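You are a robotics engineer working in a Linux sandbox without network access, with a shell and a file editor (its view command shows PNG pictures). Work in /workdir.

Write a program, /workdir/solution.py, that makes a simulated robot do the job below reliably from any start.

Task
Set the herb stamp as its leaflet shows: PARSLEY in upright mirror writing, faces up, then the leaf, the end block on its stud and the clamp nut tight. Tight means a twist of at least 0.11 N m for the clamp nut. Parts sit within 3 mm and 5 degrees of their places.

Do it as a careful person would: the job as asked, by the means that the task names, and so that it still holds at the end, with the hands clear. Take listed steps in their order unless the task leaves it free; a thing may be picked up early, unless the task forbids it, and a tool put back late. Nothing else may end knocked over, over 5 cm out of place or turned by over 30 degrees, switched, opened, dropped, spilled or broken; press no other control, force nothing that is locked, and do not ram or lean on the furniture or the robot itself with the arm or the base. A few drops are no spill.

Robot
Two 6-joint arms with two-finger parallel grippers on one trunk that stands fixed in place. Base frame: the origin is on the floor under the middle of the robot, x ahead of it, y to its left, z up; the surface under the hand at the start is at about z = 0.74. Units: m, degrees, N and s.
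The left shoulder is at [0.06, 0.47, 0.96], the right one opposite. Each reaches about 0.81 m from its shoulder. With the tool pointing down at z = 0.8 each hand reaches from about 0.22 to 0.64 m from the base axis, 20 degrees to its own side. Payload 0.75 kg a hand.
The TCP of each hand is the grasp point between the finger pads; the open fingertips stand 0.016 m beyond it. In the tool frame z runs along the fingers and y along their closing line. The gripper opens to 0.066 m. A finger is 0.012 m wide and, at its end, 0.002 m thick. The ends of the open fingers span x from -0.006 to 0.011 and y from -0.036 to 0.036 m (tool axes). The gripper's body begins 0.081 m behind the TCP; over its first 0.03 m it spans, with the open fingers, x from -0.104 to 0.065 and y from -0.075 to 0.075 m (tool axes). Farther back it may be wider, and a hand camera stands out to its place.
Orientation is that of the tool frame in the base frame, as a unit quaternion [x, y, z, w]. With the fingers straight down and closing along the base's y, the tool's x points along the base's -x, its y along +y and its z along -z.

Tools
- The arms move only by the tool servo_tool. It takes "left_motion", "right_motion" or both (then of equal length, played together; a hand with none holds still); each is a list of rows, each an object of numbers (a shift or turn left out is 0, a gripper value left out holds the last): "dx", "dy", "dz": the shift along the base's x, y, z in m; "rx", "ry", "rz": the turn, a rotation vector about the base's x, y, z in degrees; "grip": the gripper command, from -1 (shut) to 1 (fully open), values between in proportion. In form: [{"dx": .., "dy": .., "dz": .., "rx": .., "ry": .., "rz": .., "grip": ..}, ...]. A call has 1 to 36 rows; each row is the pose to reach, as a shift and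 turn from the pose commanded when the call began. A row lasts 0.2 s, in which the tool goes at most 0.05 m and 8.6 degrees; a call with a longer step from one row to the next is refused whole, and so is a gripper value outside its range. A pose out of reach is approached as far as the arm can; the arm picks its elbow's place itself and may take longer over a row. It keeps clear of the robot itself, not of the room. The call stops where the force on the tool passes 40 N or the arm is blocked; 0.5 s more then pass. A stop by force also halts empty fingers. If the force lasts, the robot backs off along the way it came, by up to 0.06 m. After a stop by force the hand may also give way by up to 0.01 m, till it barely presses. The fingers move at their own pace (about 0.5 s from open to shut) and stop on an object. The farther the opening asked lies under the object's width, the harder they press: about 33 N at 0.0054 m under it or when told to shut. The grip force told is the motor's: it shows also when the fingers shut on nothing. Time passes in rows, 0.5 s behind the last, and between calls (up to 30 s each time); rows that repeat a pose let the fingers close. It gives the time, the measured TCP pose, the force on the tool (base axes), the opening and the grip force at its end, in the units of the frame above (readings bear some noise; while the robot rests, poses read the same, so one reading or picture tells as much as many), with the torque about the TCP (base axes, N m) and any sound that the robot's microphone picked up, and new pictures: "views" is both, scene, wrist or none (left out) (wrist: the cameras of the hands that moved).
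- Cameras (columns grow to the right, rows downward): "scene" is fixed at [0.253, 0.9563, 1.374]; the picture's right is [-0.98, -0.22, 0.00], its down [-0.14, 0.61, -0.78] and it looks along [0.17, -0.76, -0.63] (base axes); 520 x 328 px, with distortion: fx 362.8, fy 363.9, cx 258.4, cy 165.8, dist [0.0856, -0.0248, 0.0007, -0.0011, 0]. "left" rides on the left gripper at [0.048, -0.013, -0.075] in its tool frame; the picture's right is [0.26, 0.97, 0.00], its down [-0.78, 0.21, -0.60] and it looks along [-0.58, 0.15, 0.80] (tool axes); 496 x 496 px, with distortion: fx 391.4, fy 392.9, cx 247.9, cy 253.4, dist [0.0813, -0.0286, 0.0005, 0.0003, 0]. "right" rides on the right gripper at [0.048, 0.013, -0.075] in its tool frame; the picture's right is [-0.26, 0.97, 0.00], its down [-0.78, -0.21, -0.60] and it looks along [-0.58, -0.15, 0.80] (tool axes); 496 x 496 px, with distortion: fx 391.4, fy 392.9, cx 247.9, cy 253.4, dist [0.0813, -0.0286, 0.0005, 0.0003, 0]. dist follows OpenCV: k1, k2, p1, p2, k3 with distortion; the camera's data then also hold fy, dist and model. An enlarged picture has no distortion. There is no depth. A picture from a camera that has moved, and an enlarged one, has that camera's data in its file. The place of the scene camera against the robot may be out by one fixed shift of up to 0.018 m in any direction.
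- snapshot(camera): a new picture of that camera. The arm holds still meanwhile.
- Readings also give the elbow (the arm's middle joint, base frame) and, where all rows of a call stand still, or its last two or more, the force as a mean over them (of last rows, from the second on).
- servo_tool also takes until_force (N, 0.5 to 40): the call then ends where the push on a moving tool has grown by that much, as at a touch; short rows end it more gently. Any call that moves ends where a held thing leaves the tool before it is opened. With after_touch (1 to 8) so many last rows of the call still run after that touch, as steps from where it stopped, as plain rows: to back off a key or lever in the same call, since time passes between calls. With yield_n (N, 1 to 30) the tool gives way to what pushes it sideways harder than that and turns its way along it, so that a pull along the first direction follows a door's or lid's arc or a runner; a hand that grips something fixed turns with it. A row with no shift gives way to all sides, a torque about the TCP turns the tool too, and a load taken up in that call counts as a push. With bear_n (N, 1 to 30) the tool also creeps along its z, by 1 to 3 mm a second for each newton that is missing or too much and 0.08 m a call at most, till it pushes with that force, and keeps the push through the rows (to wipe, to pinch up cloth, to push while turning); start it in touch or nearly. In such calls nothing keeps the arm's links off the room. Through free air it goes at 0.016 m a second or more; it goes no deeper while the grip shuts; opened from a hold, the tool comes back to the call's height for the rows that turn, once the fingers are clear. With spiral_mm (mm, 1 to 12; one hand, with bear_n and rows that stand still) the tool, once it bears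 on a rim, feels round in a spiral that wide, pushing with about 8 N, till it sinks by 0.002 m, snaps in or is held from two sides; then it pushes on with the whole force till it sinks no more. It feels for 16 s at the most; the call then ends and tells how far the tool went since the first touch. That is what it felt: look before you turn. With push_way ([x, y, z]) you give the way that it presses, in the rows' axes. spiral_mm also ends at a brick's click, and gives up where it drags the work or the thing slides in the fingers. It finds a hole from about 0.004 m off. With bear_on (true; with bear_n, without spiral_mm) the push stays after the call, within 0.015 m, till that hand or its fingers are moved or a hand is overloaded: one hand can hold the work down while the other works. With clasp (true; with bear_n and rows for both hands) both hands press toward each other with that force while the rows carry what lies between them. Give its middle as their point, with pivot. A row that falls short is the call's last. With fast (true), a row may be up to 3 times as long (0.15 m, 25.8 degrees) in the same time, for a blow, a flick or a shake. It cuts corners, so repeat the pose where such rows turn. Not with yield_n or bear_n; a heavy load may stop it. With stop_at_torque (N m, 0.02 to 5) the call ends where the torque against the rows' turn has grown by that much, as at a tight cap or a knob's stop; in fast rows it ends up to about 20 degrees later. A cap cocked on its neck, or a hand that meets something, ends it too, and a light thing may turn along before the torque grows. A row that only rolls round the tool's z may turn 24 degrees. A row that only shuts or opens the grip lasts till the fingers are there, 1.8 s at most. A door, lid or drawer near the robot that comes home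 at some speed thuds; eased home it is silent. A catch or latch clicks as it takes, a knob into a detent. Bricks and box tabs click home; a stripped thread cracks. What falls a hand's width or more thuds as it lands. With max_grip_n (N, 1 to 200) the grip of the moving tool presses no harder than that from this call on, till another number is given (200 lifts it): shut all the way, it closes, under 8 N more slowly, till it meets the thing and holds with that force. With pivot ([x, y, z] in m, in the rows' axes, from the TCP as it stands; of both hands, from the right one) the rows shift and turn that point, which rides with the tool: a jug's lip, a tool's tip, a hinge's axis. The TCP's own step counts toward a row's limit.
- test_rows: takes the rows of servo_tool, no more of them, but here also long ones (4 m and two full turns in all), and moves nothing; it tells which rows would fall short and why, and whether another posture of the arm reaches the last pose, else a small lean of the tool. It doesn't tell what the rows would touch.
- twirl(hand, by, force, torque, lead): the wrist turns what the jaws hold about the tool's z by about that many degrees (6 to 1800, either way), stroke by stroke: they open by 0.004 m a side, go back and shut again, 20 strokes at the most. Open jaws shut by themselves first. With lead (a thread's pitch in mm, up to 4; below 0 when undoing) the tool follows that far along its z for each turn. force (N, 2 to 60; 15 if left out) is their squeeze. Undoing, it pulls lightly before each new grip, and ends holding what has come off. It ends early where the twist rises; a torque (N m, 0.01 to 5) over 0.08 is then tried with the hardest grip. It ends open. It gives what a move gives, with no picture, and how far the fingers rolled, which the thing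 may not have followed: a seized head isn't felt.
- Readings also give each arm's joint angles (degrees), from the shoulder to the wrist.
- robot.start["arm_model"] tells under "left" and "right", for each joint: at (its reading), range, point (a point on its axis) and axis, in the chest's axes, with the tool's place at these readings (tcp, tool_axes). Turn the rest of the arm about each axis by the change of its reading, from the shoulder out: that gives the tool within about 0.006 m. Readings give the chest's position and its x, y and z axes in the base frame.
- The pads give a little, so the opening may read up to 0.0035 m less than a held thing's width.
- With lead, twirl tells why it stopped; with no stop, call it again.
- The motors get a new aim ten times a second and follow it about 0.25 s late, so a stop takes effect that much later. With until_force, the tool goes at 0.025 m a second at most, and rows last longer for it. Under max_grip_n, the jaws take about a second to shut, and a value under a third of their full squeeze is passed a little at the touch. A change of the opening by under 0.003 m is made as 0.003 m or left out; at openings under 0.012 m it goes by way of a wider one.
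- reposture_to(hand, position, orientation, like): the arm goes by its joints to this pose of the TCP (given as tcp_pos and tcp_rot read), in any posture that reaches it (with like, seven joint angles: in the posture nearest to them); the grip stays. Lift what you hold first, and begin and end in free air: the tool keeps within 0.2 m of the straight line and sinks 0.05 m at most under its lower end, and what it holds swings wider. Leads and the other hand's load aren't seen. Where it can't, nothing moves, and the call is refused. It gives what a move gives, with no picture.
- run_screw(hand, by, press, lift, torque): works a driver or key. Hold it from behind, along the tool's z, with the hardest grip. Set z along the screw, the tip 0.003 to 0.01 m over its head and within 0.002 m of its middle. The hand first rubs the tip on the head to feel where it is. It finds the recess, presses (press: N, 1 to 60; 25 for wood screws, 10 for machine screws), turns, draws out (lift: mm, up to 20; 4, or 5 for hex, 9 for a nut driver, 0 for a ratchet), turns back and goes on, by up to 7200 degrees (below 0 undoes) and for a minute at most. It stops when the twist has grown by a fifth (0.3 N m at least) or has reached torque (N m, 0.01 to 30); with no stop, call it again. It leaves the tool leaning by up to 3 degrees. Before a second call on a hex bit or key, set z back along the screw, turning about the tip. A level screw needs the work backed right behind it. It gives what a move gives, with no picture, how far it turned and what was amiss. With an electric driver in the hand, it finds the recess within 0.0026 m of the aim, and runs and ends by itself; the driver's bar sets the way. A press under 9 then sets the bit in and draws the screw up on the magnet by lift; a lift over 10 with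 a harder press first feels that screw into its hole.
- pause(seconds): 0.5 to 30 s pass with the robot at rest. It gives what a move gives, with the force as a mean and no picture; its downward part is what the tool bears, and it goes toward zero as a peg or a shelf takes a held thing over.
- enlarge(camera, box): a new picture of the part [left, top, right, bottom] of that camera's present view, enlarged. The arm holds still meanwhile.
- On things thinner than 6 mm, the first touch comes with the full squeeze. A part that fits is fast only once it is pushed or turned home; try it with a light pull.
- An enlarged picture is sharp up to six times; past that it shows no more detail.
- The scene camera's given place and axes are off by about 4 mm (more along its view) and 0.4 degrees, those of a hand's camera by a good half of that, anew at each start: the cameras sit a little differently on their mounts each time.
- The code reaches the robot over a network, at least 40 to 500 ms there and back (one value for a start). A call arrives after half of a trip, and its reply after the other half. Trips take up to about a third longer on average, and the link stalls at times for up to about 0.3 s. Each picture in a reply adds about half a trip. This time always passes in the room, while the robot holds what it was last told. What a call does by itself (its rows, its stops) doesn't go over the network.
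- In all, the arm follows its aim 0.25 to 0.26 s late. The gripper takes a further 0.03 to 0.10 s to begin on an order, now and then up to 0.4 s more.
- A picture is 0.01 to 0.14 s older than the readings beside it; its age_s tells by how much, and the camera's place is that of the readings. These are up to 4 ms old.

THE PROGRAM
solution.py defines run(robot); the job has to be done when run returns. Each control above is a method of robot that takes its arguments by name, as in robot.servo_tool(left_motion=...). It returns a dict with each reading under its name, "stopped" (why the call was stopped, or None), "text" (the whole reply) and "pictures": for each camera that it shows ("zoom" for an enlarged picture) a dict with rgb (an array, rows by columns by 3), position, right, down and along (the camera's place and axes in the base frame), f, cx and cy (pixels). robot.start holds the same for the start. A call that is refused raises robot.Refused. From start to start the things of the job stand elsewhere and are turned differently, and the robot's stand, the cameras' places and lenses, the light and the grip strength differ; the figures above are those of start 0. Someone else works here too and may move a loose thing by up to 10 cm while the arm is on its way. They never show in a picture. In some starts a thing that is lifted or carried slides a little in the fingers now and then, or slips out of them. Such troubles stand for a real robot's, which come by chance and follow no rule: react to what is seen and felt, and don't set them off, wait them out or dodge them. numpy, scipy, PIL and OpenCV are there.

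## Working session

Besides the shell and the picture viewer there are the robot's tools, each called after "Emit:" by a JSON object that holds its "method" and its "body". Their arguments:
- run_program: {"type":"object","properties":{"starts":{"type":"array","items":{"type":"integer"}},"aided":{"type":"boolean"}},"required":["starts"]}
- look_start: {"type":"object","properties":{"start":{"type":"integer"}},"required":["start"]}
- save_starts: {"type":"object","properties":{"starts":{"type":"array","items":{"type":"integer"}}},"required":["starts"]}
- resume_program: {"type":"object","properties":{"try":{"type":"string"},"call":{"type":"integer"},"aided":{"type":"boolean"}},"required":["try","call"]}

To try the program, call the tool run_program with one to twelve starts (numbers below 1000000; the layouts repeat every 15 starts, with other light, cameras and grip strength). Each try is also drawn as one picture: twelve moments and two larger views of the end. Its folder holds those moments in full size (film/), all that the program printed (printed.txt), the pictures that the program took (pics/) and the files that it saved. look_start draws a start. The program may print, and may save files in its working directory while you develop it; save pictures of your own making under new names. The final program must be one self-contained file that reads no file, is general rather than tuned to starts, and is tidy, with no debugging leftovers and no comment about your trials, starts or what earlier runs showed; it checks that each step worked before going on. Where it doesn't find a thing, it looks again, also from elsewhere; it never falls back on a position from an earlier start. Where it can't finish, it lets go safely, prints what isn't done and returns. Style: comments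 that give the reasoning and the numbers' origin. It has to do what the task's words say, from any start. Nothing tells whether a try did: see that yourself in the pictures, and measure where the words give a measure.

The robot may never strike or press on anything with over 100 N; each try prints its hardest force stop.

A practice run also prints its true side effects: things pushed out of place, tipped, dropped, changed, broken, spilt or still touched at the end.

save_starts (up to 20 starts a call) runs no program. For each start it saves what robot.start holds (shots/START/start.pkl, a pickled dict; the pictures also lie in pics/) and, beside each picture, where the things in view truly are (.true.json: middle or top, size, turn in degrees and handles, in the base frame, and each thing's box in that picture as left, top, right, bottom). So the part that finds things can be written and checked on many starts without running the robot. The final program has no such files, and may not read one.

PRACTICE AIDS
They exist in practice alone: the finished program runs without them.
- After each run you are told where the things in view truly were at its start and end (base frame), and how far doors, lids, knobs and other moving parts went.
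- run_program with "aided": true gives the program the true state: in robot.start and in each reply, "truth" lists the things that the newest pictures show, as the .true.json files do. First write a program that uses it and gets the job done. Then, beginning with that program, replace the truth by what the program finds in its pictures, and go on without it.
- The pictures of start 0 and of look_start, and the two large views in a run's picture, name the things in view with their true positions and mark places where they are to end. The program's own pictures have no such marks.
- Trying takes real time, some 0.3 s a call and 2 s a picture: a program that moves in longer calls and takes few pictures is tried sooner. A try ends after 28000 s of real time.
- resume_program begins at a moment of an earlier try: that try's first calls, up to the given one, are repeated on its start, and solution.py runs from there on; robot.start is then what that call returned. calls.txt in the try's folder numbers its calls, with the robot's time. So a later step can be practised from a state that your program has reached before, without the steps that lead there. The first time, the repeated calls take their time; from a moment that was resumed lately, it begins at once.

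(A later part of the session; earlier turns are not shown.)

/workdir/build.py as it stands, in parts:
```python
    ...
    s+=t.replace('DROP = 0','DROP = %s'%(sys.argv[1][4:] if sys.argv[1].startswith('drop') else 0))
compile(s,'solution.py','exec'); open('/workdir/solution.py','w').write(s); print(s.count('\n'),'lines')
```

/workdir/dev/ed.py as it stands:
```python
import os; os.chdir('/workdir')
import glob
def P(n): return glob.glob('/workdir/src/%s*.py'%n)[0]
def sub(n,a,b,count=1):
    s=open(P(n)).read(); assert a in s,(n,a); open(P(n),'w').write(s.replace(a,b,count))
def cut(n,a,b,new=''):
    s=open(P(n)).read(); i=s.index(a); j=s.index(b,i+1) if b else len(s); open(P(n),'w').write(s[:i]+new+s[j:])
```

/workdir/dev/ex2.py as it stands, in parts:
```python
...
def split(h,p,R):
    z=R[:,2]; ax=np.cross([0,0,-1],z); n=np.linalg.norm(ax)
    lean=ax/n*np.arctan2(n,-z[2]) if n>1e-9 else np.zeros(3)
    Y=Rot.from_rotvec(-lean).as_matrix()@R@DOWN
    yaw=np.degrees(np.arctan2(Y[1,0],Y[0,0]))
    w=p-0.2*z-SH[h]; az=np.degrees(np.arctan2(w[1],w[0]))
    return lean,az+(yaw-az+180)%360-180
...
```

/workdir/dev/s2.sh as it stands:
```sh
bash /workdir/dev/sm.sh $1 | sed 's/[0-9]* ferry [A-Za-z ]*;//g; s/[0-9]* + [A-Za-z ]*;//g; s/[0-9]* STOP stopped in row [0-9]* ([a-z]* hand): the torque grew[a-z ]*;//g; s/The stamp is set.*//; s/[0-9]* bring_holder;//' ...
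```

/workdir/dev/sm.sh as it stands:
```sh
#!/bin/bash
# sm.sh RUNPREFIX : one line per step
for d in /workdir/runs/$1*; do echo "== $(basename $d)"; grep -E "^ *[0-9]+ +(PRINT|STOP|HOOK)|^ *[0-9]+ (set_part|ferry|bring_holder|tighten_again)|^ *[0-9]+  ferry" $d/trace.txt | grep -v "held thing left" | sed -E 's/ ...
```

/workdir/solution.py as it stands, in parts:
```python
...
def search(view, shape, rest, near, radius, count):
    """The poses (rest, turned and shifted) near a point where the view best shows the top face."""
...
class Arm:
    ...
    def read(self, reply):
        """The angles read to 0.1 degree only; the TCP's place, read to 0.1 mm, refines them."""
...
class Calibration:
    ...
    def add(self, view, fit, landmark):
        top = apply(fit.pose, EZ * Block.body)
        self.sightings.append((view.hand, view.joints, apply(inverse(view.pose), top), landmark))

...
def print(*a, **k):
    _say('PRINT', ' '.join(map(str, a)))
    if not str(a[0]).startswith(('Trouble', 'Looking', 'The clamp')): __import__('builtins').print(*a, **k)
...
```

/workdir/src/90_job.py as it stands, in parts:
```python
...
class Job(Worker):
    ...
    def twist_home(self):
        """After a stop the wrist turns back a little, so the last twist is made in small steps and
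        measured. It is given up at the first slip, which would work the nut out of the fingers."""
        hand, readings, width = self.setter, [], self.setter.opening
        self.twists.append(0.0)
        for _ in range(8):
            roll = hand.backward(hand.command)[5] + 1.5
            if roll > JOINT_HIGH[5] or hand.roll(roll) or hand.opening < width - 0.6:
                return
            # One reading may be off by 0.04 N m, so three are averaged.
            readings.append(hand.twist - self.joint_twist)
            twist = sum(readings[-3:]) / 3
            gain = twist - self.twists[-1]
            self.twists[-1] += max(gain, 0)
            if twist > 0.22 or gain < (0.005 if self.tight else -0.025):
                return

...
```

Emit:
{"method": "run_program", "body": {"starts": [322,327,328,329,330,331,335,337,340,352], "aided": true}}

```text
start 322: the program ran to its end; ended at 1093 s after 430 calls; force stops 0; side effects: none; picture: runs/062_start322/film.png
truly, at the start (base frame, m): stamp holder middle [0.564, -0.29, 0.758], turned 82.0 degrees; letter e block middle [0.331, -0.143, 0.755], turned 56.0 degrees; letter s block middle [0.471, 0.164, 0.751], turned 70.0 degrees; letter a block middle [0.523, -0.143, 0.755], turned -93.0 degrees; letter p block middle [0.579, -0.133, 0.755], turned 1.0 degrees; leaf block middle [0.651, 0.208, 0.755], turned 134.0 degrees; letter y block middle [0.38, -0.125, 0.755], turned -43.0 degrees; letter r block middle [0.473, -0.216, 0.755], turned -145.0 degrees; letter l block middle [0.449, -0.077, 0.755], turned -6.0 degrees; end block middle [0.429, -0.374, 0.748], turned 29.0 degrees; clamp nut middle [0.436, -0.308, 0.746], turned 119.0 degrees; thumb nut middle [0.444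, -0.52, 0.747], turned -90.0 degrees; thumb nut middle [0.514, -0.51, 0.747], turned -90.0 degrees; letter f block middle [0.487, 0.113, 0.763], turned -90.0 degrees; herb marker middle [0.659, -0.215, 0.743], turned -86.0 degrees; press screw middle [0.619, -0.51, 0.776], turned -90.0 degrees
truly, at the end (base frame, m): stamp holder middle [0.531, -0.29, 0.758], turned 92.0 degrees; letter e block middle [0.531, -0.29, 0.763], turned 92.0 degrees; letter s block middle [0.53, -0.256, 0.763], turned 92.0 degrees; letter a block middle [0.529, -0.222, 0.763], turned 92.0 degrees; letter p block middle [0.528, -0.205, 0.763], turned 92.0 degrees; leaf block middle [0.532, -0.326, 0.763], turned 92.0 degrees; letter y block middle [0.532, -0.308, 0.763], turned 92.0 degrees; letter r block middle [0.529, -0.239, 0.763], turned 92.0 degrees; letter l block middle [0.531, -0.273, 0.763], turned 92.0 degrees; end block middle [0.534, -0.361, 0.756], turned 92.0 degrees; clamp nut middle [0.534, -0.373, 0.77], turned -162.0 degrees; bridge bar middle [0.439, -0.655, 0.746], turned -87.0 degrees; thumb nut middle [0.444, -0.52, 0.747], turned -90.0 degrees; thumb nut middle [0.514, -0.51, 0.747], turned -90.0 degrees; ribbon die middle [0.449, -0.81, 0.747], turned -90.0 degrees; press screw middle [0.619, -0.51, 0.776], turned -90.0 degrees
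The stamp is set, and the clamp nut took a twist of 0.19 N m.
calls 431 sim 1092 real 964 cpu 190

start 327: the program ran to its end; ended at 1241 s after 500 calls; force stops 0; side effects: none; picture: runs/062_start327/film.png
truly, at the start (base frame, m): stamp holder middle [0.545, -0.031, 0.758], turned -92.0 degrees; letter e block middle [0.662, 0.234, 0.755], turned 157.0 degrees; letter s block middle [0.454, 0.025, 0.755], turned 63.0 degrees; letter a block middle [0.455, -0.022, 0.755], turned -20.0 degrees; letter p block middle [0.341, 0.15, 0.755], turned -166.0 degrees; leaf block middle [0.323, 0.034, 0.755], turned 169.0 degrees; letter y block middle [0.606, 0.086, 0.755], turned 65.0 degrees; letter r block middle [0.509, 0.433, 0.755], turned -37.0 degrees; letter l block middle [0.546, 0.135, 0.755], turned -133.0 degrees; end block middle [0.325, -0.056, 0.748], turned 37.0 degrees; clamp nut middle [0.485, 0.109, 0.746], turned -81.0 degrees; letter f block middle [0.487, 0.313, 0.763], turned -90.0 degrees; letter t block middle [0.539, 0.229, 0.763], turned -90.0 degrees; letter board middle [0.539, 0.25, 0.746], turned -90.0 degrees; letter v block middle [0.591, 0.187, 0.763], turned -90.0 degrees; thumb nut middle [0.444, -0.32, 0.747], turned -90.0 degrees
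truly, at the end (base frame, m): stamp holder middle [0.432, -0.191, 0.758], turned -103.0 degrees; letter e block middle [0.432, -0.19, 0.763], turned -103.0 degrees; letter s block middle [0.424, -0.223, 0.763], turned -103.0 degrees; letter a block middle [0.416, -0.256, 0.763], turned -103.0 degrees; letter p block middle [0.412, -0.273, 0.763], turned -103.0 degrees; leaf block middle [0.44, -0.157, 0.763], turned -103.0 degrees; letter y block middle [0.436, -0.173, 0.763], turned -103.0 degrees; letter r block middle [0.42, -0.24, 0.763], turned -103.0 degrees; letter l block middle [0.428, -0.206, 0.763], turned -103.0 degrees; end block middle [0.448, -0.122, 0.756], turned -104.0 degrees; clamp nut middle [0.451, -0.11, 0.77], turned 165.0 degrees; ribbon die middle [0.449, -0.61, 0.747], turned -90.0 degrees; clover die middle [0.459, -0.69, 0.747], turned -90.0 degrees; bridge bar middle [0.439, -0.455, 0.746], turned -87.0 degrees; square die middle [0.464, -0.77, 0.747], turned -90.0 degrees; piston middle [0.541, -0.655, 0.753], turned -90.0 degrees
The stamp is set, and the clamp nut took a twist of 0.23 N m.
calls 501 sim 1241 real 846 cpu 121

start 328: the program ran to its end; ended at 1136 s after 475 calls; force stops 0; side effects: none; picture: runs/062_start328/film.png
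truly, at the start (base frame, m): stamp holder middle [0.496, -0.101, 0.758], turned -26.0 degrees; letter e block middle [0.784, 0.43, 0.755], turned -92.0 degrees; letter s block middle [0.553, 0.041, 0.755], turned -45.0 degrees; letter a block middle [0.784, 0.367, 0.755], turned 99.0 degrees; letter p block middle [0.65, 0.107, 0.755], turned 170.0 degrees; leaf block middle [0.461, 0.216, 0.755], turned 66.0 degrees; letter y block middle [0.508, 0.238, 0.755], turned -39.0 degrees; letter r block middle [0.656, 0.429, 0.755], turned -40.0 degrees; letter l block middle [0.453, 0.283, 0.755], turned 162.0 degrees; end block middle [0.604, 0.162, 0.748], turned 34.0 degrees; clamp nut middle [0.492, 0.109, 0.746], turned -133.0 degrees
truly, at the end (base frame, m): stamp holder middle [0.37, 0.022, 0.758], turned 30.0 degrees; letter e block middle [0.37, 0.022, 0.763], turned 30.0 degrees; letter s block middle [0.399, 0.039, 0.763], turned 30.0 degrees; letter a block middle [0.429, 0.056, 0.763], turned 30.0 degrees; letter p block middle [0.444, 0.064, 0.763], turned 30.0 degrees; leaf block middle [0.341, 0.005, 0.763], turned 30.0 degrees; letter y block middle [0.355, 0.013, 0.763], turned 30.0 degrees; letter r block middle [0.414, 0.048, 0.763], turned 30.0 degrees; letter l block middle [0.385, 0.03, 0.763], turned 30.0 degrees; end block middle [0.309, -0.013, 0.756], turned 30.0 degrees; clamp nut middle [0.299, -0.019, 0.77], turned -162.0 degrees; ribbon die middle [0.549, -0.56, 0.747], turned -90.0 degrees; clover die middle [0.559, -0.64, 0.747], turned -90.0 degrees; square die middle [0.564, -0.72, 0.747], turned -90.0 degrees; bridge bar middle [0.539, -0.405, 0.746], turned -87.0 degrees; piston middle [0.641, -0.605, 0.753], turned -90.0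 degrees
The stamp is set, and the clamp nut took a twist of 0.25 N m.
calls 476 sim 1136 real 788 cpu 107

start 329: the program ran to its end; ended at 1025 s after 424 calls; force stops 0; side effects: none; picture: runs/062_start329/film.png
truly, at the start (base frame, m): stamp holder middle [0.385, 0.156, 0.758], turned 12.0 degrees; letter e block middle [0.388, 0.281, 0.755], turned -21.0 degrees; letter s block middle [0.356, 0.364, 0.755], turned -32.0 degrees; letter a block middle [0.67, 0.465, 0.755], turned 136.0 degrees; letter p block middle [0.632, 0.219, 0.755], turned 3.0 degrees; leaf block middle [0.402, 0.0, 0.755], turned -46.0 degrees; letter y block middle [0.598, 0.116, 0.755], turned -146.0 degrees; letter r block middle [0.295, 0.294, 0.755], turned -87.0 degrees; letter l block middle [0.558, 0.041, 0.755], turned 83.0 degrees; end block middle [0.464, 0.036, 0.748], turned 72.0 degrees; clamp nut middle [0.437, -0.075, 0.746], turned 36.0 degrees; letter t block middle [0.539, 0.329, 0.763], turned -90.0 degrees; letter f block middle [0.487, 0.413, 0.763], turned -90.0 degrees; letter board middle [0.539, 0.35, 0.746], turned -90.0 degrees; letter v block middle [0.591, 0.287, 0.763], turned -90.0 degrees; letter b block middle [0.591, 0.371, 0.763], turned -90.0 degrees
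truly, at the end (base frame, m): stamp holder middle [0.386, 0.157, 0.758], turned 11.0 degrees; letter e block middle [0.385, 0.157, 0.763], turned 11.0 degrees; letter s block middle [0.419, 0.163, 0.763], turned 11.0 degrees; letter a block middle [0.452, 0.169, 0.763], turned 11.0 degrees; letter p block middle [0.469, 0.172, 0.763], turned 11.0 degrees; leaf block middle [0.352, 0.15, 0.763], turned 11.0 degrees; letter y block middle [0.369, 0.154, 0.763], turned 11.0 degrees; letter r block middle [0.436, 0.166, 0.763], turned 11.0 degrees; letter l block middle [0.402, 0.16, 0.763], turned 11.0 degrees; end block middle [0.316, 0.144, 0.756], turned 10.0 degrees; clamp nut middle [0.305, 0.141, 0.77], turned 62.0 degrees; clover die middle [0.459, -0.59, 0.747], turned -90.0 degrees; ribbon die middle [0.449, -0.51, 0.747], turned -90.0 degrees; square die middle [0.464, -0.67, 0.747], turned -90.0 degrees; piston middle [0.541, -0.555, 0.753], turned -90.0 degrees; bridge bar middle [0.439, -0.355, 0.746], turned -87.0 degrees
The stamp is set, and the clamp nut took a twist of 0.19 N m.
calls 425 sim 1025 real 762 cpu 109

start 330: the program ran to its end; ended at 1024 s after 377 calls; force stops 0; side effects: none; picture: runs/062_start330/film.png
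truly, at the start (base frame, m): stamp holder middle [0.312, 0.168, 0.758], turned -68.0 degrees; letter e block middle [0.596, 0.322, 0.755], turned 114.0 degrees; letter s block middle [0.563, 0.14, 0.755], turned 133.0 degrees; letter a block middle [0.551, 0.321, 0.755], turned -51.0 degrees; letter p block middle [0.635, 0.215, 0.762], turned -150.0 degrees; leaf block middle [0.503, 0.616, 0.755], turned -22.0 degrees; letter y block middle [0.432, 0.089, 0.755], turned 146.0 degrees; letter r block middle [0.49, 0.275, 0.755], turned 113.0 degrees; letter l block middle [0.538, 0.21, 0.755], turned -138.0 degrees; end block middle [0.482, 0.178, 0.748], turned 108.0 degrees; clamp nut middle [0.496, -0.024, 0.746], turned -22.0 degrees; letter t block middle [0.539, 0.429, 0.763], turned -90.0 degrees; letter f block middle [0.487, 0.513, 0.763], turned -90.0 degrees; letter board middle [0.539, 0.45, 0.746], turned -90.0 degrees; letter v block middle [0.591, 0.387, 0.763], turned -90.0 degrees; letter b block middle [0.591, 0.471, 0.763], turned -90.0 degrees
truly, at the end (base frame, m): stamp holder middle [0.31, 0.17, 0.758], turned -67.0 degrees; letter e block middle [0.31, 0.171, 0.763], turned -67.0 degrees; letter s block middle [0.323, 0.139, 0.763], turned -67.0 degrees; letter a block middle [0.336, 0.108, 0.763], turned -67.0 degrees; letter p block middle [0.343, 0.092, 0.763], turned -67.0 degrees; leaf block middle [0.297, 0.202, 0.763], turned -67.0 degrees; letter y block middle [0.303, 0.187, 0.763], turned -67.0 degrees; letter r block middle [0.329, 0.123, 0.763], turned -67.0 degrees; letter l block middle [0.317, 0.155, 0.763], turned -67.0 degrees; end block middle [0.283, 0.235, 0.756], turned -68.0 degrees; clamp nut middle [0.279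, 0.247, 0.77], turned -99.0 degrees; square die middle [0.464, -0.57, 0.747], turned -90.0 degrees; letter f block middle [0.487, 0.513, 0.763], turned -90.0 degrees; clover die middle [0.459, -0.49, 0.747], turned -90.0 degrees; ribbon die middle [0.449, -0.41, 0.747], turned -90.0 degrees; letter t block middle [0.539, 0.429, 0.763], turned -90.0 degrees
The stamp is set, and the clamp nut took a twist of 0.20 N m.
calls 378 sim 1023 real 718 cpu 94

start 331: the program ran to its end; ended at 1201 s after 470 calls; force stops 0; side effects: none; picture: runs/062_start331/film.png
truly, at the start (base frame, m): stamp holder middle [0.491, 0.045, 0.758], turned 6.0 degrees; letter e block middle [0.579, 0.122, 0.755], turned -44.0 degrees; letter s block middle [0.414, 0.149, 0.755], turned -45.0 degrees; letter a block middle [0.346, 0.181, 0.755], turned 143.0 degrees; letter p block middle [0.403, 0.108, 0.755], turned 11.0 degrees; leaf block middle [0.528, 0.117, 0.755], turned -3.0 degrees; letter y block middle [0.662, 0.36, 0.755], turned 97.0 degrees; letter r block middle [0.416, 0.255, 0.755], turned 37.0 degrees; letter l block middle [0.481, -0.085, 0.755], turned 95.0 degrees; end block middle [0.429, -0.041, 0.748], turned -166.0 degrees; clamp nut middle [0.466, -0.145, 0.746], turned 164.0 degrees; letter f block middle [0.487, 0.313, 0.763], turned -90.0 degrees; letter t block middle [0.539, 0.229, 0.763], turned -90.0 degrees; letter board middle [0.539, 0.25, 0.746], turned -90.0 degrees; letter v block middle [0.591, 0.187, 0.763], turned -90.0 degrees; letter b block middle [0.591, 0.271, 0.763], turned -90.0 degrees
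truly, at the end (base frame, m): stamp holder middle [0.359, 0.04, 0.758], turned 28.0 degrees; letter e block middle [0.358, 0.04, 0.763], turned 28.0 degrees; letter s block middle [0.388, 0.055, 0.763], turned 28.0 degrees; letter a block middle [0.418, 0.071, 0.763], turned 28.0 degrees; letter p block middle [0.433, 0.08, 0.763], turned 28.0 degrees; leaf block middle [0.328, 0.024, 0.763], turned 28.0 degrees; letter y block middle [0.343, 0.032, 0.763], turned 28.0 degrees; letter r block middle [0.403, 0.063, 0.763], turned 28.0 degrees; letter l block middle [0.373, 0.048, 0.763], turned 28.0 degrees; end block middle [0.296, 0.007, 0.756], turned 27.0 degrees; clamp nut middle [0.285, 0.001, 0.77], turned -178.0 degrees; ribbon die middle [0.449, -0.61, 0.747], turned -90.0 degrees; clover die middle [0.459, -0.69, 0.747], turned -90.0 degrees; square die middle [0.464, -0.77, 0.747], turned -90.0 degrees; piston middle [0.541, -0.655, 0.753], turned -90.0 degrees; extruder barrel middle [0.629, -0.62, 0.78], turned -90.0 degrees
The stamp is set, and the clamp nut took a twist of 0.22 N m.
calls 471 sim 1200 real 796 cpu 115

start 335: the program ran to its end; ended at 1264 s after 444 calls; force stops 0; side effects: none; picture: runs/062_start335/film.png
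truly, at the start (base frame, m): stamp holder middle [0.545, -0.002, 0.758], turned -95.0 degrees; letter e block middle [0.343, 0.355, 0.755], turned -5.0 degrees; letter s block middle [0.333, 0.13, 0.755], turned -160.0 degrees; letter a block middle [0.681, 0.263, 0.755], turned -127.0 degrees; letter p block middle [0.518, 0.226, 0.755], turned -151.0 degrees; leaf block middle [0.447, 0.036, 0.755], turned 129.0 degrees; letter y block middle [0.347, 0.178, 0.755], turned 163.0 degrees; letter r block middle [0.417, 0.351, 0.755], turned 3.0 degrees; letter l block middle [0.581, 0.153, 0.748], turned 35.0 degrees; end block middle [0.395, 0.293, 0.748], turned -36.0 degrees; clamp nut middle [0.487, -0.136, 0.746], turned -166.0 degrees; thumb nut middle [0.444, -0.22, 0.747], turned -90.0 degrees; letter t block middle [0.539, 0.329, 0.763], turned -90.0 degrees; letter f block middle [0.487, 0.413, 0.763], turned -90.0 degrees; thumb nut middle [0.514, -0.21, 0.747], turned -90.0 degrees; letter board middle [0.539, 0.35, 0.746], turned -90.0 degrees
truly, at the end (base frame, m): stamp holder middle [0.462, 0.123, 0.758], turned -111.0 degrees; letter e block middle [0.462, 0.124, 0.763], turned -112.0 degrees; letter s block middle [0.45, 0.092, 0.763], turned -112.0 degrees; letter a block middle [0.438, 0.061, 0.763], turned -112.0 degrees; letter p block middle [0.431, 0.045, 0.763], turned -112.0 degrees; leaf block middle [0.475, 0.156, 0.763], turned -112.0 degrees; letter y block middle [0.468, 0.14, 0.763], turned -112.0 degrees; letter r block middle [0.444, 0.077, 0.763], turned -112.0 degrees; letter l block middle [0.456, 0.108, 0.763], turned -112.0 degrees; end block middle [0.488, 0.19, 0.756], turned -112.0 degrees; clamp nut middle [0.492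, 0.201, 0.77], turned 70.0 degrees; clover die middle [0.459, -0.59, 0.747], turned -90.0 degrees; ribbon die middle [0.449, -0.51, 0.747], turned -90.0 degrees; square die middle [0.464, -0.67, 0.747], turned -90.0 degrees; piston middle [0.541, -0.555, 0.753], turned -90.0 degrees; letter f block middle [0.487, 0.413, 0.763], turned -90.0 degrees
The stamp is set, and the clamp nut took a twist of 0.23 N m.
calls 445 sim 1263 real 1031 cpu 215

start 337: the program ran to its end; ended at 1063 s after 445 calls; force stops 0; side effects: none; picture: runs/062_start337/film.png
truly, at the start (base frame, m): stamp holder middle [0.564, -0.29, 0.758], turned 82.0 degrees; letter e block middle [0.331, -0.143, 0.755], turned 56.0 degrees; letter s block middle [0.471, 0.164, 0.751], turned 70.0 degrees; letter a block middle [0.523, -0.143, 0.755], turned -93.0 degrees; letter p block middle [0.579, -0.133, 0.755], turned 1.0 degrees; leaf block middle [0.651, 0.208, 0.755], turned 134.0 degrees; letter y block middle [0.38, -0.125, 0.755], turned -43.0 degrees; letter r block middle [0.473, -0.216, 0.755], turned -145.0 degrees; letter l block middle [0.449, -0.077, 0.755], turned -6.0 degrees; end block middle [0.429, -0.374, 0.748], turned 29.0 degrees; clamp nut middle [0.436, -0.308, 0.746], turned 119.0 degrees; letter f block middle [0.487, 0.113, 0.763], turned -90.0 degrees; letter t block middle [0.539, 0.029, 0.763], turned -90.0 degrees; letter board middle [0.539, 0.05, 0.746], turned -90.0 degrees; letter v block middle [0.591, -0.013, 0.763], turned -90.0 degrees; letter b block middle [0.591, 0.071, 0.763], turned -90.0 degrees
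truly, at the end (base frame, m): stamp holder middle [0.532, -0.288, 0.758], turned 93.0 degrees; letter e block middle [0.532, -0.288, 0.763], turned 92.0 degrees; letter s block middle [0.53, -0.254, 0.763], turned 93.0 degrees; letter a block middle [0.529, -0.22, 0.763], turned 93.0 degrees; letter p block middle [0.528, -0.203, 0.763], turned 92.0 degrees; leaf block middle [0.533, -0.323, 0.763], turned 92.0 degrees; letter y block middle [0.533, -0.305, 0.763], turned 92.0 degrees; letter r block middle [0.53, -0.237, 0.763], turned 93.0 degrees; letter l block middle [0.531, -0.271, 0.763], turned 92.0 degrees; end block middle [0.535, -0.358, 0.756], turned 92.0 degrees; clamp nut middle [0.535, -0.37, 0.77], turned -161.0 degrees; bridge bar middle [0.439, -0.655, 0.746], turned -87.0 degrees; thumb nut middle [0.444, -0.52, 0.747], turned -90.0 degrees; thumb nut middle [0.514, -0.51, 0.747], turned -90.0 degrees; ribbon die middle [0.449, -0.81, 0.747], turned -90.0 degrees; press screw middle [0.619, -0.51, 0.776], turned -90.0 degrees
The stamp is set, and the clamp nut took a twist of 0.15 N m.
calls 446 sim 1063 real 883 cpu 153

start 340: the program ran to its end; ended at 1195 s after 485 calls; force stops 0; side effects: none; picture: runs/062_start340/film.png
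truly, at the start (base frame, m): stamp holder middle [0.488, -0.074, 0.758], turned -111.0 degrees; letter e block middle [0.583, 0.059, 0.755], turned -146.0 degrees; letter s block middle [0.684, 0.329, 0.755], turned 134.0 degrees; letter a block middle [0.455, 0.059, 0.755], turned -130.0 degrees; letter p block middle [0.51, 0.098, 0.755], turned 87.0 degrees; leaf block middle [0.62, 0.437, 0.755], turned 81.0 degrees; letter y block middle [0.344, 0.015, 0.755], turned -140.0 degrees; letter r block middle [0.657, 0.24, 0.755], turned -44.0 degrees; letter l block middle [0.656, 0.188, 0.751], turned -85.0 degrees; end block middle [0.348, 0.27, 0.748], turned -163.0 degrees; clamp nut middle [0.396, 0.079, 0.746], turned -176.0 degrees; letter f block middle [0.487, 0.313, 0.763], turned -90.0 degrees; letter t block middle [0.539, 0.229, 0.763], turned -90.0 degrees; letter board middle [0.539, 0.25, 0.746], turned -90.0 degrees; thumb nut middle [0.444, -0.32, 0.747], turned -90.0 degrees; letter b block middle [0.591, 0.271, 0.763], turned -90.0 degrees
truly, at the end (base frame, m): stamp holder middle [0.371, 0.015, 0.758], turned -146.0 degrees; letter e block middle [0.372, 0.015, 0.763], turned -146.0 degrees; letter s block middle [0.343, -0.004, 0.763], turned -146.0 degrees; letter a block middle [0.315, -0.023, 0.763], turned -146.0 degrees; letter p block middle [0.301, -0.033, 0.763], turned -146.0 degrees; leaf block middle [0.401, 0.035, 0.763], turned -147.0 degrees; letter y block middle [0.387, 0.025, 0.763], turned -146.0 degrees; letter r block middle [0.329, -0.013, 0.763], turned -146.0 degrees; letter l block middle [0.358, 0.006, 0.763], turned -146.0 degrees; end block middle [0.43, 0.055, 0.756], turned -146.0 degrees; clamp nut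 middle [0.44, 0.061, 0.77], turned 21.0 degrees; ribbon die middle [0.449, -0.61, 0.747], turned -90.0 degrees; clover die middle [0.459, -0.69, 0.747], turned -90.0 degrees; bridge bar middle [0.439, -0.455, 0.746], turned -87.0 degrees; square die middle [0.464, -0.77, 0.747], turned -90.0 degrees; piston middle [0.541, -0.655, 0.753], turned -90.0 degrees
The stamp is set, and the clamp nut took a twist of 0.32 N m.
calls 486 sim 1195 real 998 cpu 208

start 352: the program ran to its end; ended at 1117 s after 441 calls; force stops 0; side effects: none; picture: runs/062_start352/film.png
truly, at the start (base frame, m): stamp holder middle [0.564, -0.29, 0.758], turned 82.0 degrees; letter e block middle [0.331, -0.143, 0.755], turned 56.0 degrees; letter s block middle [0.471, 0.164, 0.751], turned 70.0 degrees; letter a block middle [0.523, -0.143, 0.755], turned -93.0 degrees; letter p block middle [0.579, -0.133, 0.755], turned 1.0 degrees; leaf block middle [0.651, 0.208, 0.755], turned 134.0 degrees; letter y block middle [0.38, -0.125, 0.755], turned -43.0 degrees; letter r block middle [0.473, -0.216, 0.755], turned -145.0 degrees; letter l block middle [0.449, -0.077, 0.755], turned -6.0 degrees; end block middle [0.429, -0.374, 0.748], turned 29.0 degrees; clamp nut middle [0.436, -0.308, 0.746], turned 119.0 degrees; letter f block middle [0.487, 0.113, 0.763], turned -90.0 degrees; letter t block middle [0.539, 0.029, 0.763], turned -90.0 degrees; letter board middle [0.539, 0.05, 0.746], turned -90.0 degrees; letter b block middle [0.591, 0.071, 0.763], turned -90.0 degrees; letter v block middle [0.591, -0.013, 0.763], turned -90.0 degrees
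truly, at the end (base frame, m): stamp holder middle [0.532, -0.288, 0.758], turned 93.0 degrees; letter e block middle [0.532, -0.288, 0.763], turned 93.0 degrees; letter s block middle [0.531, -0.254, 0.763], turned 93.0 degrees; letter a block middle [0.529, -0.221, 0.763], turned 93.0 degrees; letter p block middle [0.528, -0.204, 0.763], turned 93.0 degrees; leaf block middle [0.534, -0.322, 0.763], turned 93.0 degrees; letter y block middle [0.533, -0.305, 0.763], turned 93.0 degrees; letter r block middle [0.53, -0.237, 0.763], turned 93.0 degrees; letter l block middle [0.531, -0.271, 0.763], turned 93.0 degrees; end block middle [0.536, -0.358, 0.756], turned 93.0 degrees; clamp nut middle [0.537, -0.371, 0.77], turned -162.0 degrees; bridge bar middle [0.439, -0.655, 0.746], turned -87.0 degrees; thumb nut middle [0.444, -0.52, 0.747], turned -90.0 degrees; thumb nut middle [0.514, -0.51, 0.747], turned -90.0 degrees; press screw middle [0.619, -0.51, 0.776], turned -90.0 degrees; clover die middle [0.459, -0.89, 0.747], turned -90.0 degrees
The stamp is set, and the clamp nut took a twist of 0.23 N m.
calls 442 sim 1116 real 884 cpu 142
```

```bash
cd /workdir && bash dev/s2.sh 062 && cat dev/fin.py
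```

```text
062_start322	 124 !R is not where it was;124 ? R;180 ? S;427 
062_start327	 483 tighten_again;497 
062_start328	 85 !a pose is out of reach;472 
062_start329	 120 !R is not where it was;120 ? R;321 ? clamp nut;421 
062_start330	 374 
062_start331	 334 !clamp nut is not where it was;334 ? clamp nut;451 tighten_again;467 
062_start335	 199 ? L;424 tighten_again;441 
062_start337	 180 ? S;431 tighten_again;442 
062_start340	 62 !A is not where it was;62 ? A;67 bring_holder;242 ? L;267 ? L;481 
062_start352	 169 ? S;421 tighten_again;438 
062_start322  0.6  0.5  0.5  0.5  0.5  0.5 -0.5 -1.5 -0.1 -0.1 | y 0.6 z 0 yaw 0
062_start327 -0.1 -0.6 -0.1 -0.5 -1.0 -0.5 -0.9 -0.4  0.2 -0.2 | y 0.5 z 0 yaw 1
062_start328  0.6  0.6  0.6  0.1  0.5  0.5  0.0  0.9  0.7  1.0 | y 0.7 z 0 yaw 0
062_start329 -0.2 -0.4  0.3  0.0 -0.2 -0.5  0.2 -0.2 -0.2  0.4 | y 0.7 z 0 yaw 1
062_start330  0.2 -0.3  0.2  0.1  0.0 -0.4 -0.9 -0.0  0.6 -0.0 | y 0.7 z 0 yaw 1
062_start331 -0.4 -0.9 -0.9 -0.9 -0.4 -0.4 -0.4 -0.4 -0.1 -0.6 | y 0.6 z 0 yaw 1
062_start335 -0.6 -1.0 -1.1 -0.3 -0.3 -0.4 -0.5 -1.0 -0.9 -0.6 | y 0.6 z 0 yaw 1
062_start337  0.6  0.6  0.5  0.6  0.5  0.5  0.5 -0.5  0.9  0.9 | y 0.6 z 0 yaw 1
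062_start340  0.4  0.2 -0.0  0.3 -0.7 -0.3 -1.4 -1.6 -0.3  0.1 | y 0.7 z 0 yaw 1
062_start352 -0.4 -0.4  0.5  0.5  0.5  0.5  0.5  0.4  0.9 -0.1 | y 0.8 z 0 yaw 0
import pickle,glob,sys,numpy as np
from ctx import truth_at
N=['letter %s block'%c for c in 'parsley']+['leaf block','end block','clamp nut']
X=[84.5-17*k for k in range(8)]+[-71,-83]
for d in sorted(sum((glob.glob('/workdir/runs/%s*'%a) for a in sys.argv[1:]),[])):
    try: L=pickle.load(open(d+'/log.pkl','rb'))
    except Exception: continue
    T=truth_at(L,len(L))
    P=np.array([T[n]['centre'] for n in N])*1000; H=np.array(T['stamp holder']['centre'])*1000
    a=(P[0]-P[9])[:2]; a/=np.linalg.norm(a); b=np.array([-a[1],a[0]])
    print(d[14:],' '.join('%4.1f'%v for v in (P-H)[:,:2]@a-X),'| y %.1f z %.0f yaw %.0f'%(np.abs((P-H)[:,:2]@b).max(),np.abs(P[:,2]-([763]*8+[756,770])).max(),max(abs((T[n]['yaw']-T['stamp holder']['yaw']+180)%360-180) for n in N[:9])))
```

```bash
cd /workdir && grep -n "twist\|tighten" runs/062_start337/trace.txt | tail -30 | cut -c1-170; tail -60 runs/062_start337/trace.txt | cut -c1-150
```

```text
697: 354  tighten
699: 356     roll 162.00 at 161.3 twist 0.09 F [ 1.4  0.7 -1.8] w25.1
701: 360     roll -162.00 at -161.9 twist -0.03 F [-0.3 -0.8 -0.4] w38.1
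708: 367     roll 162.00 at 161.6 twist 0.06 F [-2.1 -1.5  0.1] w24.9
710: 371     roll -162.00 at -161.8 twist -0.01 F [-0.9  0.6 -0.8] w37.8
716: 377     roll 162.00 at 161.5 twist 0.09 F [1.5 0.  0.4] w24.2
718: 381     roll -162.00 at -161.4 twist -0.02 F [ 1.   0.5 -0.7] w38.3
723: 386     roll 162.00 at 161.6 twist 0.06 F [-2.3 -0.3 -0.2] w24.4
725: 390     roll -162.00 at -161.7 twist -0.04 F [ 2.8  0.6 -1.2] w38.5
730: 395     roll 162.00 at 161.4 twist 0.06 F [-0.3 -0.1  0.2] w24.9
732: 399     roll -162.00 at -161.8 twist 0.00 F [ 1.1  1.  -0.9] w37.8
738: 405     roll 162.00 at 161.7 twist 0.05 F [-3.3 -0.9  0.2] w25.1
740: 409     roll -162.00 at -161.4 twist -0.04 F [ 1.7  0.5 -0.9] w38.1
745: 414     roll 162.00 at 161.1 twist 0.19 F [ 0.  -1.9 -0.4] w24.2
747: 418     roll -162.00 at -162.0 twist -0.05 F [0.9 1.  0.1] w38.3
753: 421     roll 162.00 at -159.7 twist -0.16 F [ 1.1  0.3 -0.2] w25.1
754: 421   twist_home
755: 422     roll -158.20 at -159.6 twist 0.21 F [ 0.1  0.  -0.6] w24.9
756: 423     roll -156.70 at -158.3 twist 0.18 F [-0.3  0.7 -0.3] w25.1
757: 424     roll -155.20 at -156.9 twist 0.17 F [ 0.5  0.4 -0.3] w25.1
758: 425     roll -153.70 at -154.9 twist 0.17 F [-1.8 -0.6 -0.1] w25.1
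759: 426     roll -152.20 at -153.7 twist 0.14 F [ 0.4  0.  -0.6] w25.1
784: 431 tighten_again
794: 437  tighten
795: 437   twist_home
796: 438     roll -84.53 at -84.7 twist 0.03 F [ 0.9 -0.4  0.4] w24.4
822: 442 PRINT The stamp is set, and the clamp nut took a twist of 0.15 N m.
 431  track leaf sup 0.84 seen 0.75 d [-1.4 -0.1 -0.3|0.2 0.1 -0.1] -> [537.2 -327.1 748.8|0.2 0.1 92.2]
 431   track P sup 0.85 seen 0.45 d [-0.1 0.3 -0.1|-0.0 0.0 0.0] -> [532.0 -206.9 749.0|-0.0 0.0 92.3]
 431   sits P True
 431   track A sup 0.75 seen 0.46 d [-0.6 0.2 0.0|0.5 0.1 2.1] -> [532.8 -224.4 749.1|0.5 0.1 94.4]
 431   sits A True
 431   track R sup 0.79 seen 0.48 d [-0.6 0.2 0.0|0.5 -0.1 2.1] -> [533.5 -241.3 749.1|0.5 -0.1 94.5]
 431   sits R True
 431   track S sup 0.85 seen 0.50 d [-0.7 -0.2 -0.2|-0.0 0.1 0.1] -> [534.5 -258.5 748.9|-0.0 0.1 92.4]
 431   sits S True
 431   track L sup 0.89 seen 0.44 d [-0.5 -0.4 -0.1|-0.5 0.0 -0.7] -> [535.4 -275.2 749.0|-0.5 0.0 91.6]
 431   sits L True
 431   track E sup 0.87 seen 0.52 d [-0.7 -0.3 -0.1|-0.5 0.0 -0.5] -> [536.0 -292.4 749.0|-0.5 0.0 91.8]
 431   sits E True
 431   track Y sup 0.89 seen 0.50 d [-1.0 -0.1 -0.1|-0.0 0.3 -0.2] -> [536.5 -309.7 748.9|-0.0 0.3 92.1]
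 431   sits Y True
 431   track leaf sup 0.84 seen 0.75 d [-1.4 -0.1 -0.3|0.2 0.1 -0.1] -> [537.2 -327.1 748.7|0.2 0.1 92.2]
 431   sits leaf True
 431 tighten_again
 432   move r [539.5 -374.1 825.7|y98.8 l0.0] off [ 0.3 -1.8  0.3] F [ 2.  -0.1 -0.7] w38.1
 433   track clamp nut sup 0.79 seen 0.84 d [-0.3 -0.4 -0.3|-0.3 -0.2 0.0] -> [539.2 -374.4 764.4|-0.3 -0.2 0.0]
 433   seen clamp nut [ 539.2 -374.4  770.4] y-0.0 true [ 536 -370  770] y-161 t0
 434   move r [539.2 -374.4 784.4|y98.8 l0.0] off [-1.6  1.  -0.8] F [ 0.1  0.1 -0.6] w38.1
 434  grip_nut
 435    track clamp nut sup 0.83 seen 0.83 d [-0.2 -0.0 0.1|0.0 -0.0 -0.0] -> [539.0 -374.4 764.5|0.0 -0.0 -0.0]
 435    seen clamp nut [ 539.  -374.4  770.5] y0.0 true [ 536 -370  770] y-161 t0
 436    move r [538.8 -373.5 786.6|y98.9 l0.0] off [-0.4  0.1 -0.2] F [ 0.   0.1 -0.9] w38.1
 437    grip 0 w24.6 f27 [538.6 -373.3 786.5|y98.9 l0.1]
 437  tighten
 437   twist_home
 438     roll -84.53 at -84.7 twist 0.03 F [ 0.9 -0.4  0.4] w24.4
 439    grip 38.00 w37.4 f0 [538.3 -373.8 786.6|y97.6 l0.2]
 440    move r [538.5 -373.7 841.6|y97.6 l0.2] off [ 0.7 -0.2 -1. ] F [ 0.4  0.  -0.5] w37.4
 440 inspect
 441   move r [537.9 -346.5 846.1|y92.3 l0.0] off [-0.8 -0.9 -0.9] F [-1.4 -0.1  0.1] w65.6
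 442   track holder sup 1.00 seen 0.37 d [-0.2 0.0 0.0|-0.0 -0.5 -0.1] -> [535.6 -291.7 741.1|-0.0 -0.5 92.2]
 442   seen holder [ 535.6 -291.8  749.1] y92.2 true [ 532 -288  758] y93 t0
 442  track leaf sup 0.83 seen 0.71 d [-0.8 -0.2 -0.3|-0.3 0.1 -1.2] -> [537.2 -327.0 748.8|-0.3 0.1 91.0]
 442   track P sup 0.89 seen 0.55 d [-0.1 0.3 -0.0|-0.1 0.0 -0.9] -> [532.0 -206.9 749.1|-0.1 0.0 91.3]
 442   sits P True
 442   track A sup 0.77 seen 0.46 d [-0.5 0.1 0.0|0.5 0.1 2.3] -> [532.9 -224.3 749.1|0.5 0.1 94.5]
 442   sits A True
 442   track R sup 0.85 seen 0.44 d [-0.3 -0.3 -0.1|-0.3 0.0 -0.9] -> [534.0 -241.1 749.0|-0.3 0.0 91.3]
 442   sits R True
 442   track S sup 0.87 seen 0.47 d [-0.6 -0.2 -0.1|-0.2 0.2 -1.4] -> [534.5 -258.4 749.0|-0.2 0.2 90.8]
 442   sits S True
 442   track L sup 0.87 seen 0.44 d [-0.5 -0.3 -0.1|-0.4 0.0 -1.2] -> [535.3 -275.2 749.0|-0.4 0.0 91.1]
 442   sits L True
 442   track E sup 0.90 seen 0.51 d [-0.6 -0.3 -0.1|-0.5 0.0 -0.6] -> [535.9 -292.3 749.0|-0.5 0.0 91.6]
 442   sits E True
 442   track Y sup 0.90 seen 0.51 d [-0.9 -0.3 -0.2|-0.7 0.3 -1.1] -> [536.6 -309.6 748.9|-0.7 0.3 91.2]
 442   sits Y True
 442   track leaf sup 0.84 seen 0.71 d [-1.3 -0.3 -0.3|-0.5 0.1 -1.2] -> [537.3 -327.0 748.8|-0.5 0.1 91.0]
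 442   sits leaf True
 442   track clamp nut sup 0.89 seen 0.74 d [-0.1 -0.0 -1.9|0.1 -0.1 -0.0] -> [538.8 -374.3 763.2|0.1 -0.1 92.2]
 442   sits clamp nut True
 442 PRINT The stamp is set, and the clamp nut took a twist of 0.15 N m.
 442 withdraw
 442  recover
 444   move r [260.0 -600.0 980.0|y-0.0 l0.0] off [ 0.3 -0.6  1.3] F [ 1.  -0.2 -0.1] w65.6
 445 PRINT calls 446 sim 1063 real 883 cpu 153
```

```bash
cd /workdir/dev && cat > _e.py <<'E'
from ed import *
sub('90','gain < (0.005 if self.tight else -0.025)','gain < (0.005 if self.tight and twist > 0.1 else -0.025)')
E
python _e.py; cd /workdir; cat dev/pl4all.sh; (time timeout 560 bash dev/pl4all.sh) 2>&1 | tail -24 | cut -c1-200
```

```text
cd /workdir/dev; OMP_NUM_THREADS=1 timeout 560 python pl4.py 0 1 2 3 4 5 6 7 > ../tmp/pl4a.txt 2>&1 & OMP_NUM_THREADS=1 timeout 560 python pl4.py 8 9 10 11 12 13 14 > ../tmp/pl4b.txt 2>&1; wait; cat ../tmp/pl4a.txt ../tmp/pl4b.txt | sed 's/:0 / /g' | cut -c1-300
0 left P/l20> +P +A +R S/l10> +S +L +E Y/l0> +Y +leaf +end  clam/l30> +clam t16
1 left DRAG(l l20 a0 112mm 24deg awk 108>0) +P A/l0> +A +R +S L/r5> +L E/l15> +E Y/l15> +Y +leaf:37 end /r10> +end  clam/r5> +clam t26
2 right DRAG(r l0 a0 36mm -24deg awk 37>0) P/l0> +P A/r20> +A R/l40> +R S/l5> +S L/l45> +L E/l5> +E +Y leaf/r20> +leaf +end :17 +clam t27
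3 left end /l0> DRAG(r l10 a0 66mm 24deg awk 67>0) P/l35> +P A/l45> +A R/l40> +R S/l20> +S +L E/l45> +E +Y +leaf +end  +clam:37 t25
4 left DRAG(r l0 a0 218mm 24deg awk 174>0) +P +A R/l50> +R S/r40> +S L/r25> +L E/l15> +E +Y leaf/r40> +leaf end /r10> +end  clam/r5> +clam t27
5 left leaf/l5> DRAG(r l30 a60 182mm -12deg awk 179>0) +P A/l30> +A +R +S L/l-30> +L +E +Y +leaf +end  clam/r0> +clam t20
6 left R/l0> DRAG(r l-10 a0 64mm 36deg awk 82>0) +P +A +R S/l5> +S +L E/l-20> +E +Y +leaf end /r35> +end  clam/l-30> +clam t23
7 right DRAG(r l0 a0 23mm 12deg awk 24>0) P/r20> +P +A R/r0> +R S/l0>lying S/r-30> +S +L +E +Y leaf/l25> +leaf +end  +clam t24
8 left DRAG(l l0 a0 66mm -12deg awk 59>0) +P:12 +A +R +S +L +E +Y leaf/l40> +leaf end /r10> +end  +clam:38 t12
9 right P/l40> +P A/l40> +A R/r-10> +R S/l0> +S L/r15> +L E/r55> +E Y/l30> +Y +leaf end /r-20> +end  +clam t25
10 left A/l0> Y/l0> clam/l0> DRAG(r l10 a0 170mm -36deg awk 184>0) +P:28 +A R/l25> +R S/l25> +S L/l-35> +L E/l-35> +E +Y +leaf +end  +clam t30
11 left DRAG(l l20 a0 80mm 36deg awk 103>0) +P A/l45> +A R/l45> +R +S +L E/l0> +E Y/l25> +Y leaf/l0> +leaf end /r5> +end  clam/r40> +clam t27
12 right DRAG(r l30 a60 179mm -0deg awk 154>0) P/l0> +P A/r-10> +A R/l0> +R S/r20> +S L/l20> +L E/l25> +E Y/l30> +Y +leaf +end  clam/l0> +clam t33
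13 left DRAG(r l10 a0 193mm 60deg awk 243>0) P/l45> +P A/l50> +A R/l10> +R S/l25> +S L/l0> +L E/l50> +E +Y +leaf end /l20> +end  +clam t24
14 left P/l20> +P A/l15> +A +R +S L/l35> +L +E Y/l-25> +Y +leaf:21 +end :137 clam/r0> +clam t17

real	3m11.190s
user	5m40.661s
sys	0m10.111s
```

```bash
cd /workdir && cat build.py && python build.py && sed -n 1,60p solution.py && awk 'length>120' solution.py | wc -l && python - <<'E'
import ast,re,collections
s=open('/workdir/solution.py').read(); t=ast.parse(s)
names=collections.Counter(re.findall(r'[A-Za-z_]\w*',re.sub(r'#.*','',s)))
defs=set()
for n in ast.walk(t):
    if isinstance(n,(ast.FunctionDef,ast.ClassDef)): defs.add(n.name)
    if isinstance(n,ast.Name) and isinstance(n.ctx,ast.Store): defs.add(n.id)
    if isinstance(n,ast.Attribute) and isinstance(n.ctx,ast.Store): defs.add(n.attr)
    if isinstance(n,ast.alias): defs.add((n.asname or n.name).split('.')[0])
    if isinstance(n,ast.arg): defs.add(n.arg)
print([d for d in defs if names[d]<2])
print([l for l in s.split('\n') if re.search(r'open\(|truth|debug|pickle|imwrite|\btrial|\bruns?\b|start \d',l)])
E
```

```text
"""python build.py [dev [RUN CALL]] : writes solution.py from src/"""
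import glob,sys
s=''.join(open(f).read() for f in sorted(glob.glob('/workdir/src/[0-9]*.py')))
if sys.argv[1:]:
    t=open('/workdir/dev/trailer.py').read()
    if sys.argv[2:]: t=t.replace('RESUME = None','RESUME = (%r, %d)'%(glob.glob('/workdir/runs/%s*'%sys.argv[2])[0],int(sys.argv[3])))
    s+=t.replace('DROP = 0','DROP = %s'%(sys.argv[1][4:] if sys.argv[1].startswith('drop') else 0))
compile(s,'solution.py','exec'); open('/workdir/solution.py','w').write(s); print(s.count('\n'),'lines')
2547 lines
"""Sets the herb stamp: PARSLEY and the leaf in the holder, the end block on its stud, the nut tight.

The arms read their poses some degrees wrong. So the table is first looked over with both hands'
cameras, and the joints' errors are worked out from blocks that are seen from several places.
Then the program goes round a loop (Job.step): from what it has seen it decides what is to be done
next, does it, and looks whether it worked. The holder is drawn to where one arm can fill it. A part
that is out of that arm's reach, or lies on its side, is first brought upright to a free spot. Every
close approach is corrected by the hand's camera, and the last millimetres go by feel.
"""
import functools
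import itertools

import cv2
import numpy as np
from scipy.ndimage import maximum_filter
from scipy.spatial.transform import Rotation


class Trouble(Exception):
    """A step went wrong in a way that another look and another try may mend."""


class Defeat(Exception):
    """The job can't be finished."""


# ---------------------------------------------------------------------------------------------
# Geometry. Lengths are in millimetres and angles in degrees; poses are 4 x 4 matrices.
# ---------------------------------------------------------------------------------------------

EX, EY, EZ = np.eye(3)
# The table's height, as the task gives it. The calibration ties the arms' heights to it.
TABLE = 740.0


def unit(v):
    return v / np.maximum(np.linalg.norm(v, axis=-1, keepdims=True), 1e-12)


def turn(rotvec):
    return cv2.Rodrigues(np.radians(np.asarray(rotvec, float)))[0]


def rotvec_of(R):
    return Rotation.from_matrix(R).as_rotvec(degrees=True)


def frame(R=None, p=(0, 0, 0)):
    T = np.eye(4)
    if R is not None:
        T[:3, :3] = R
    T[:3, 3] = p
    return T


def shift(x=0.0, y=0.0, z=0.0):
    return frame(None, (x, y, z))


def inverse(T):
0
[]
['    """A level raster over the table: columns run along x, rows along y."""', '# the corners of its tip, and the directions of the two edges that run back from there.', 'def run(robot):']
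```

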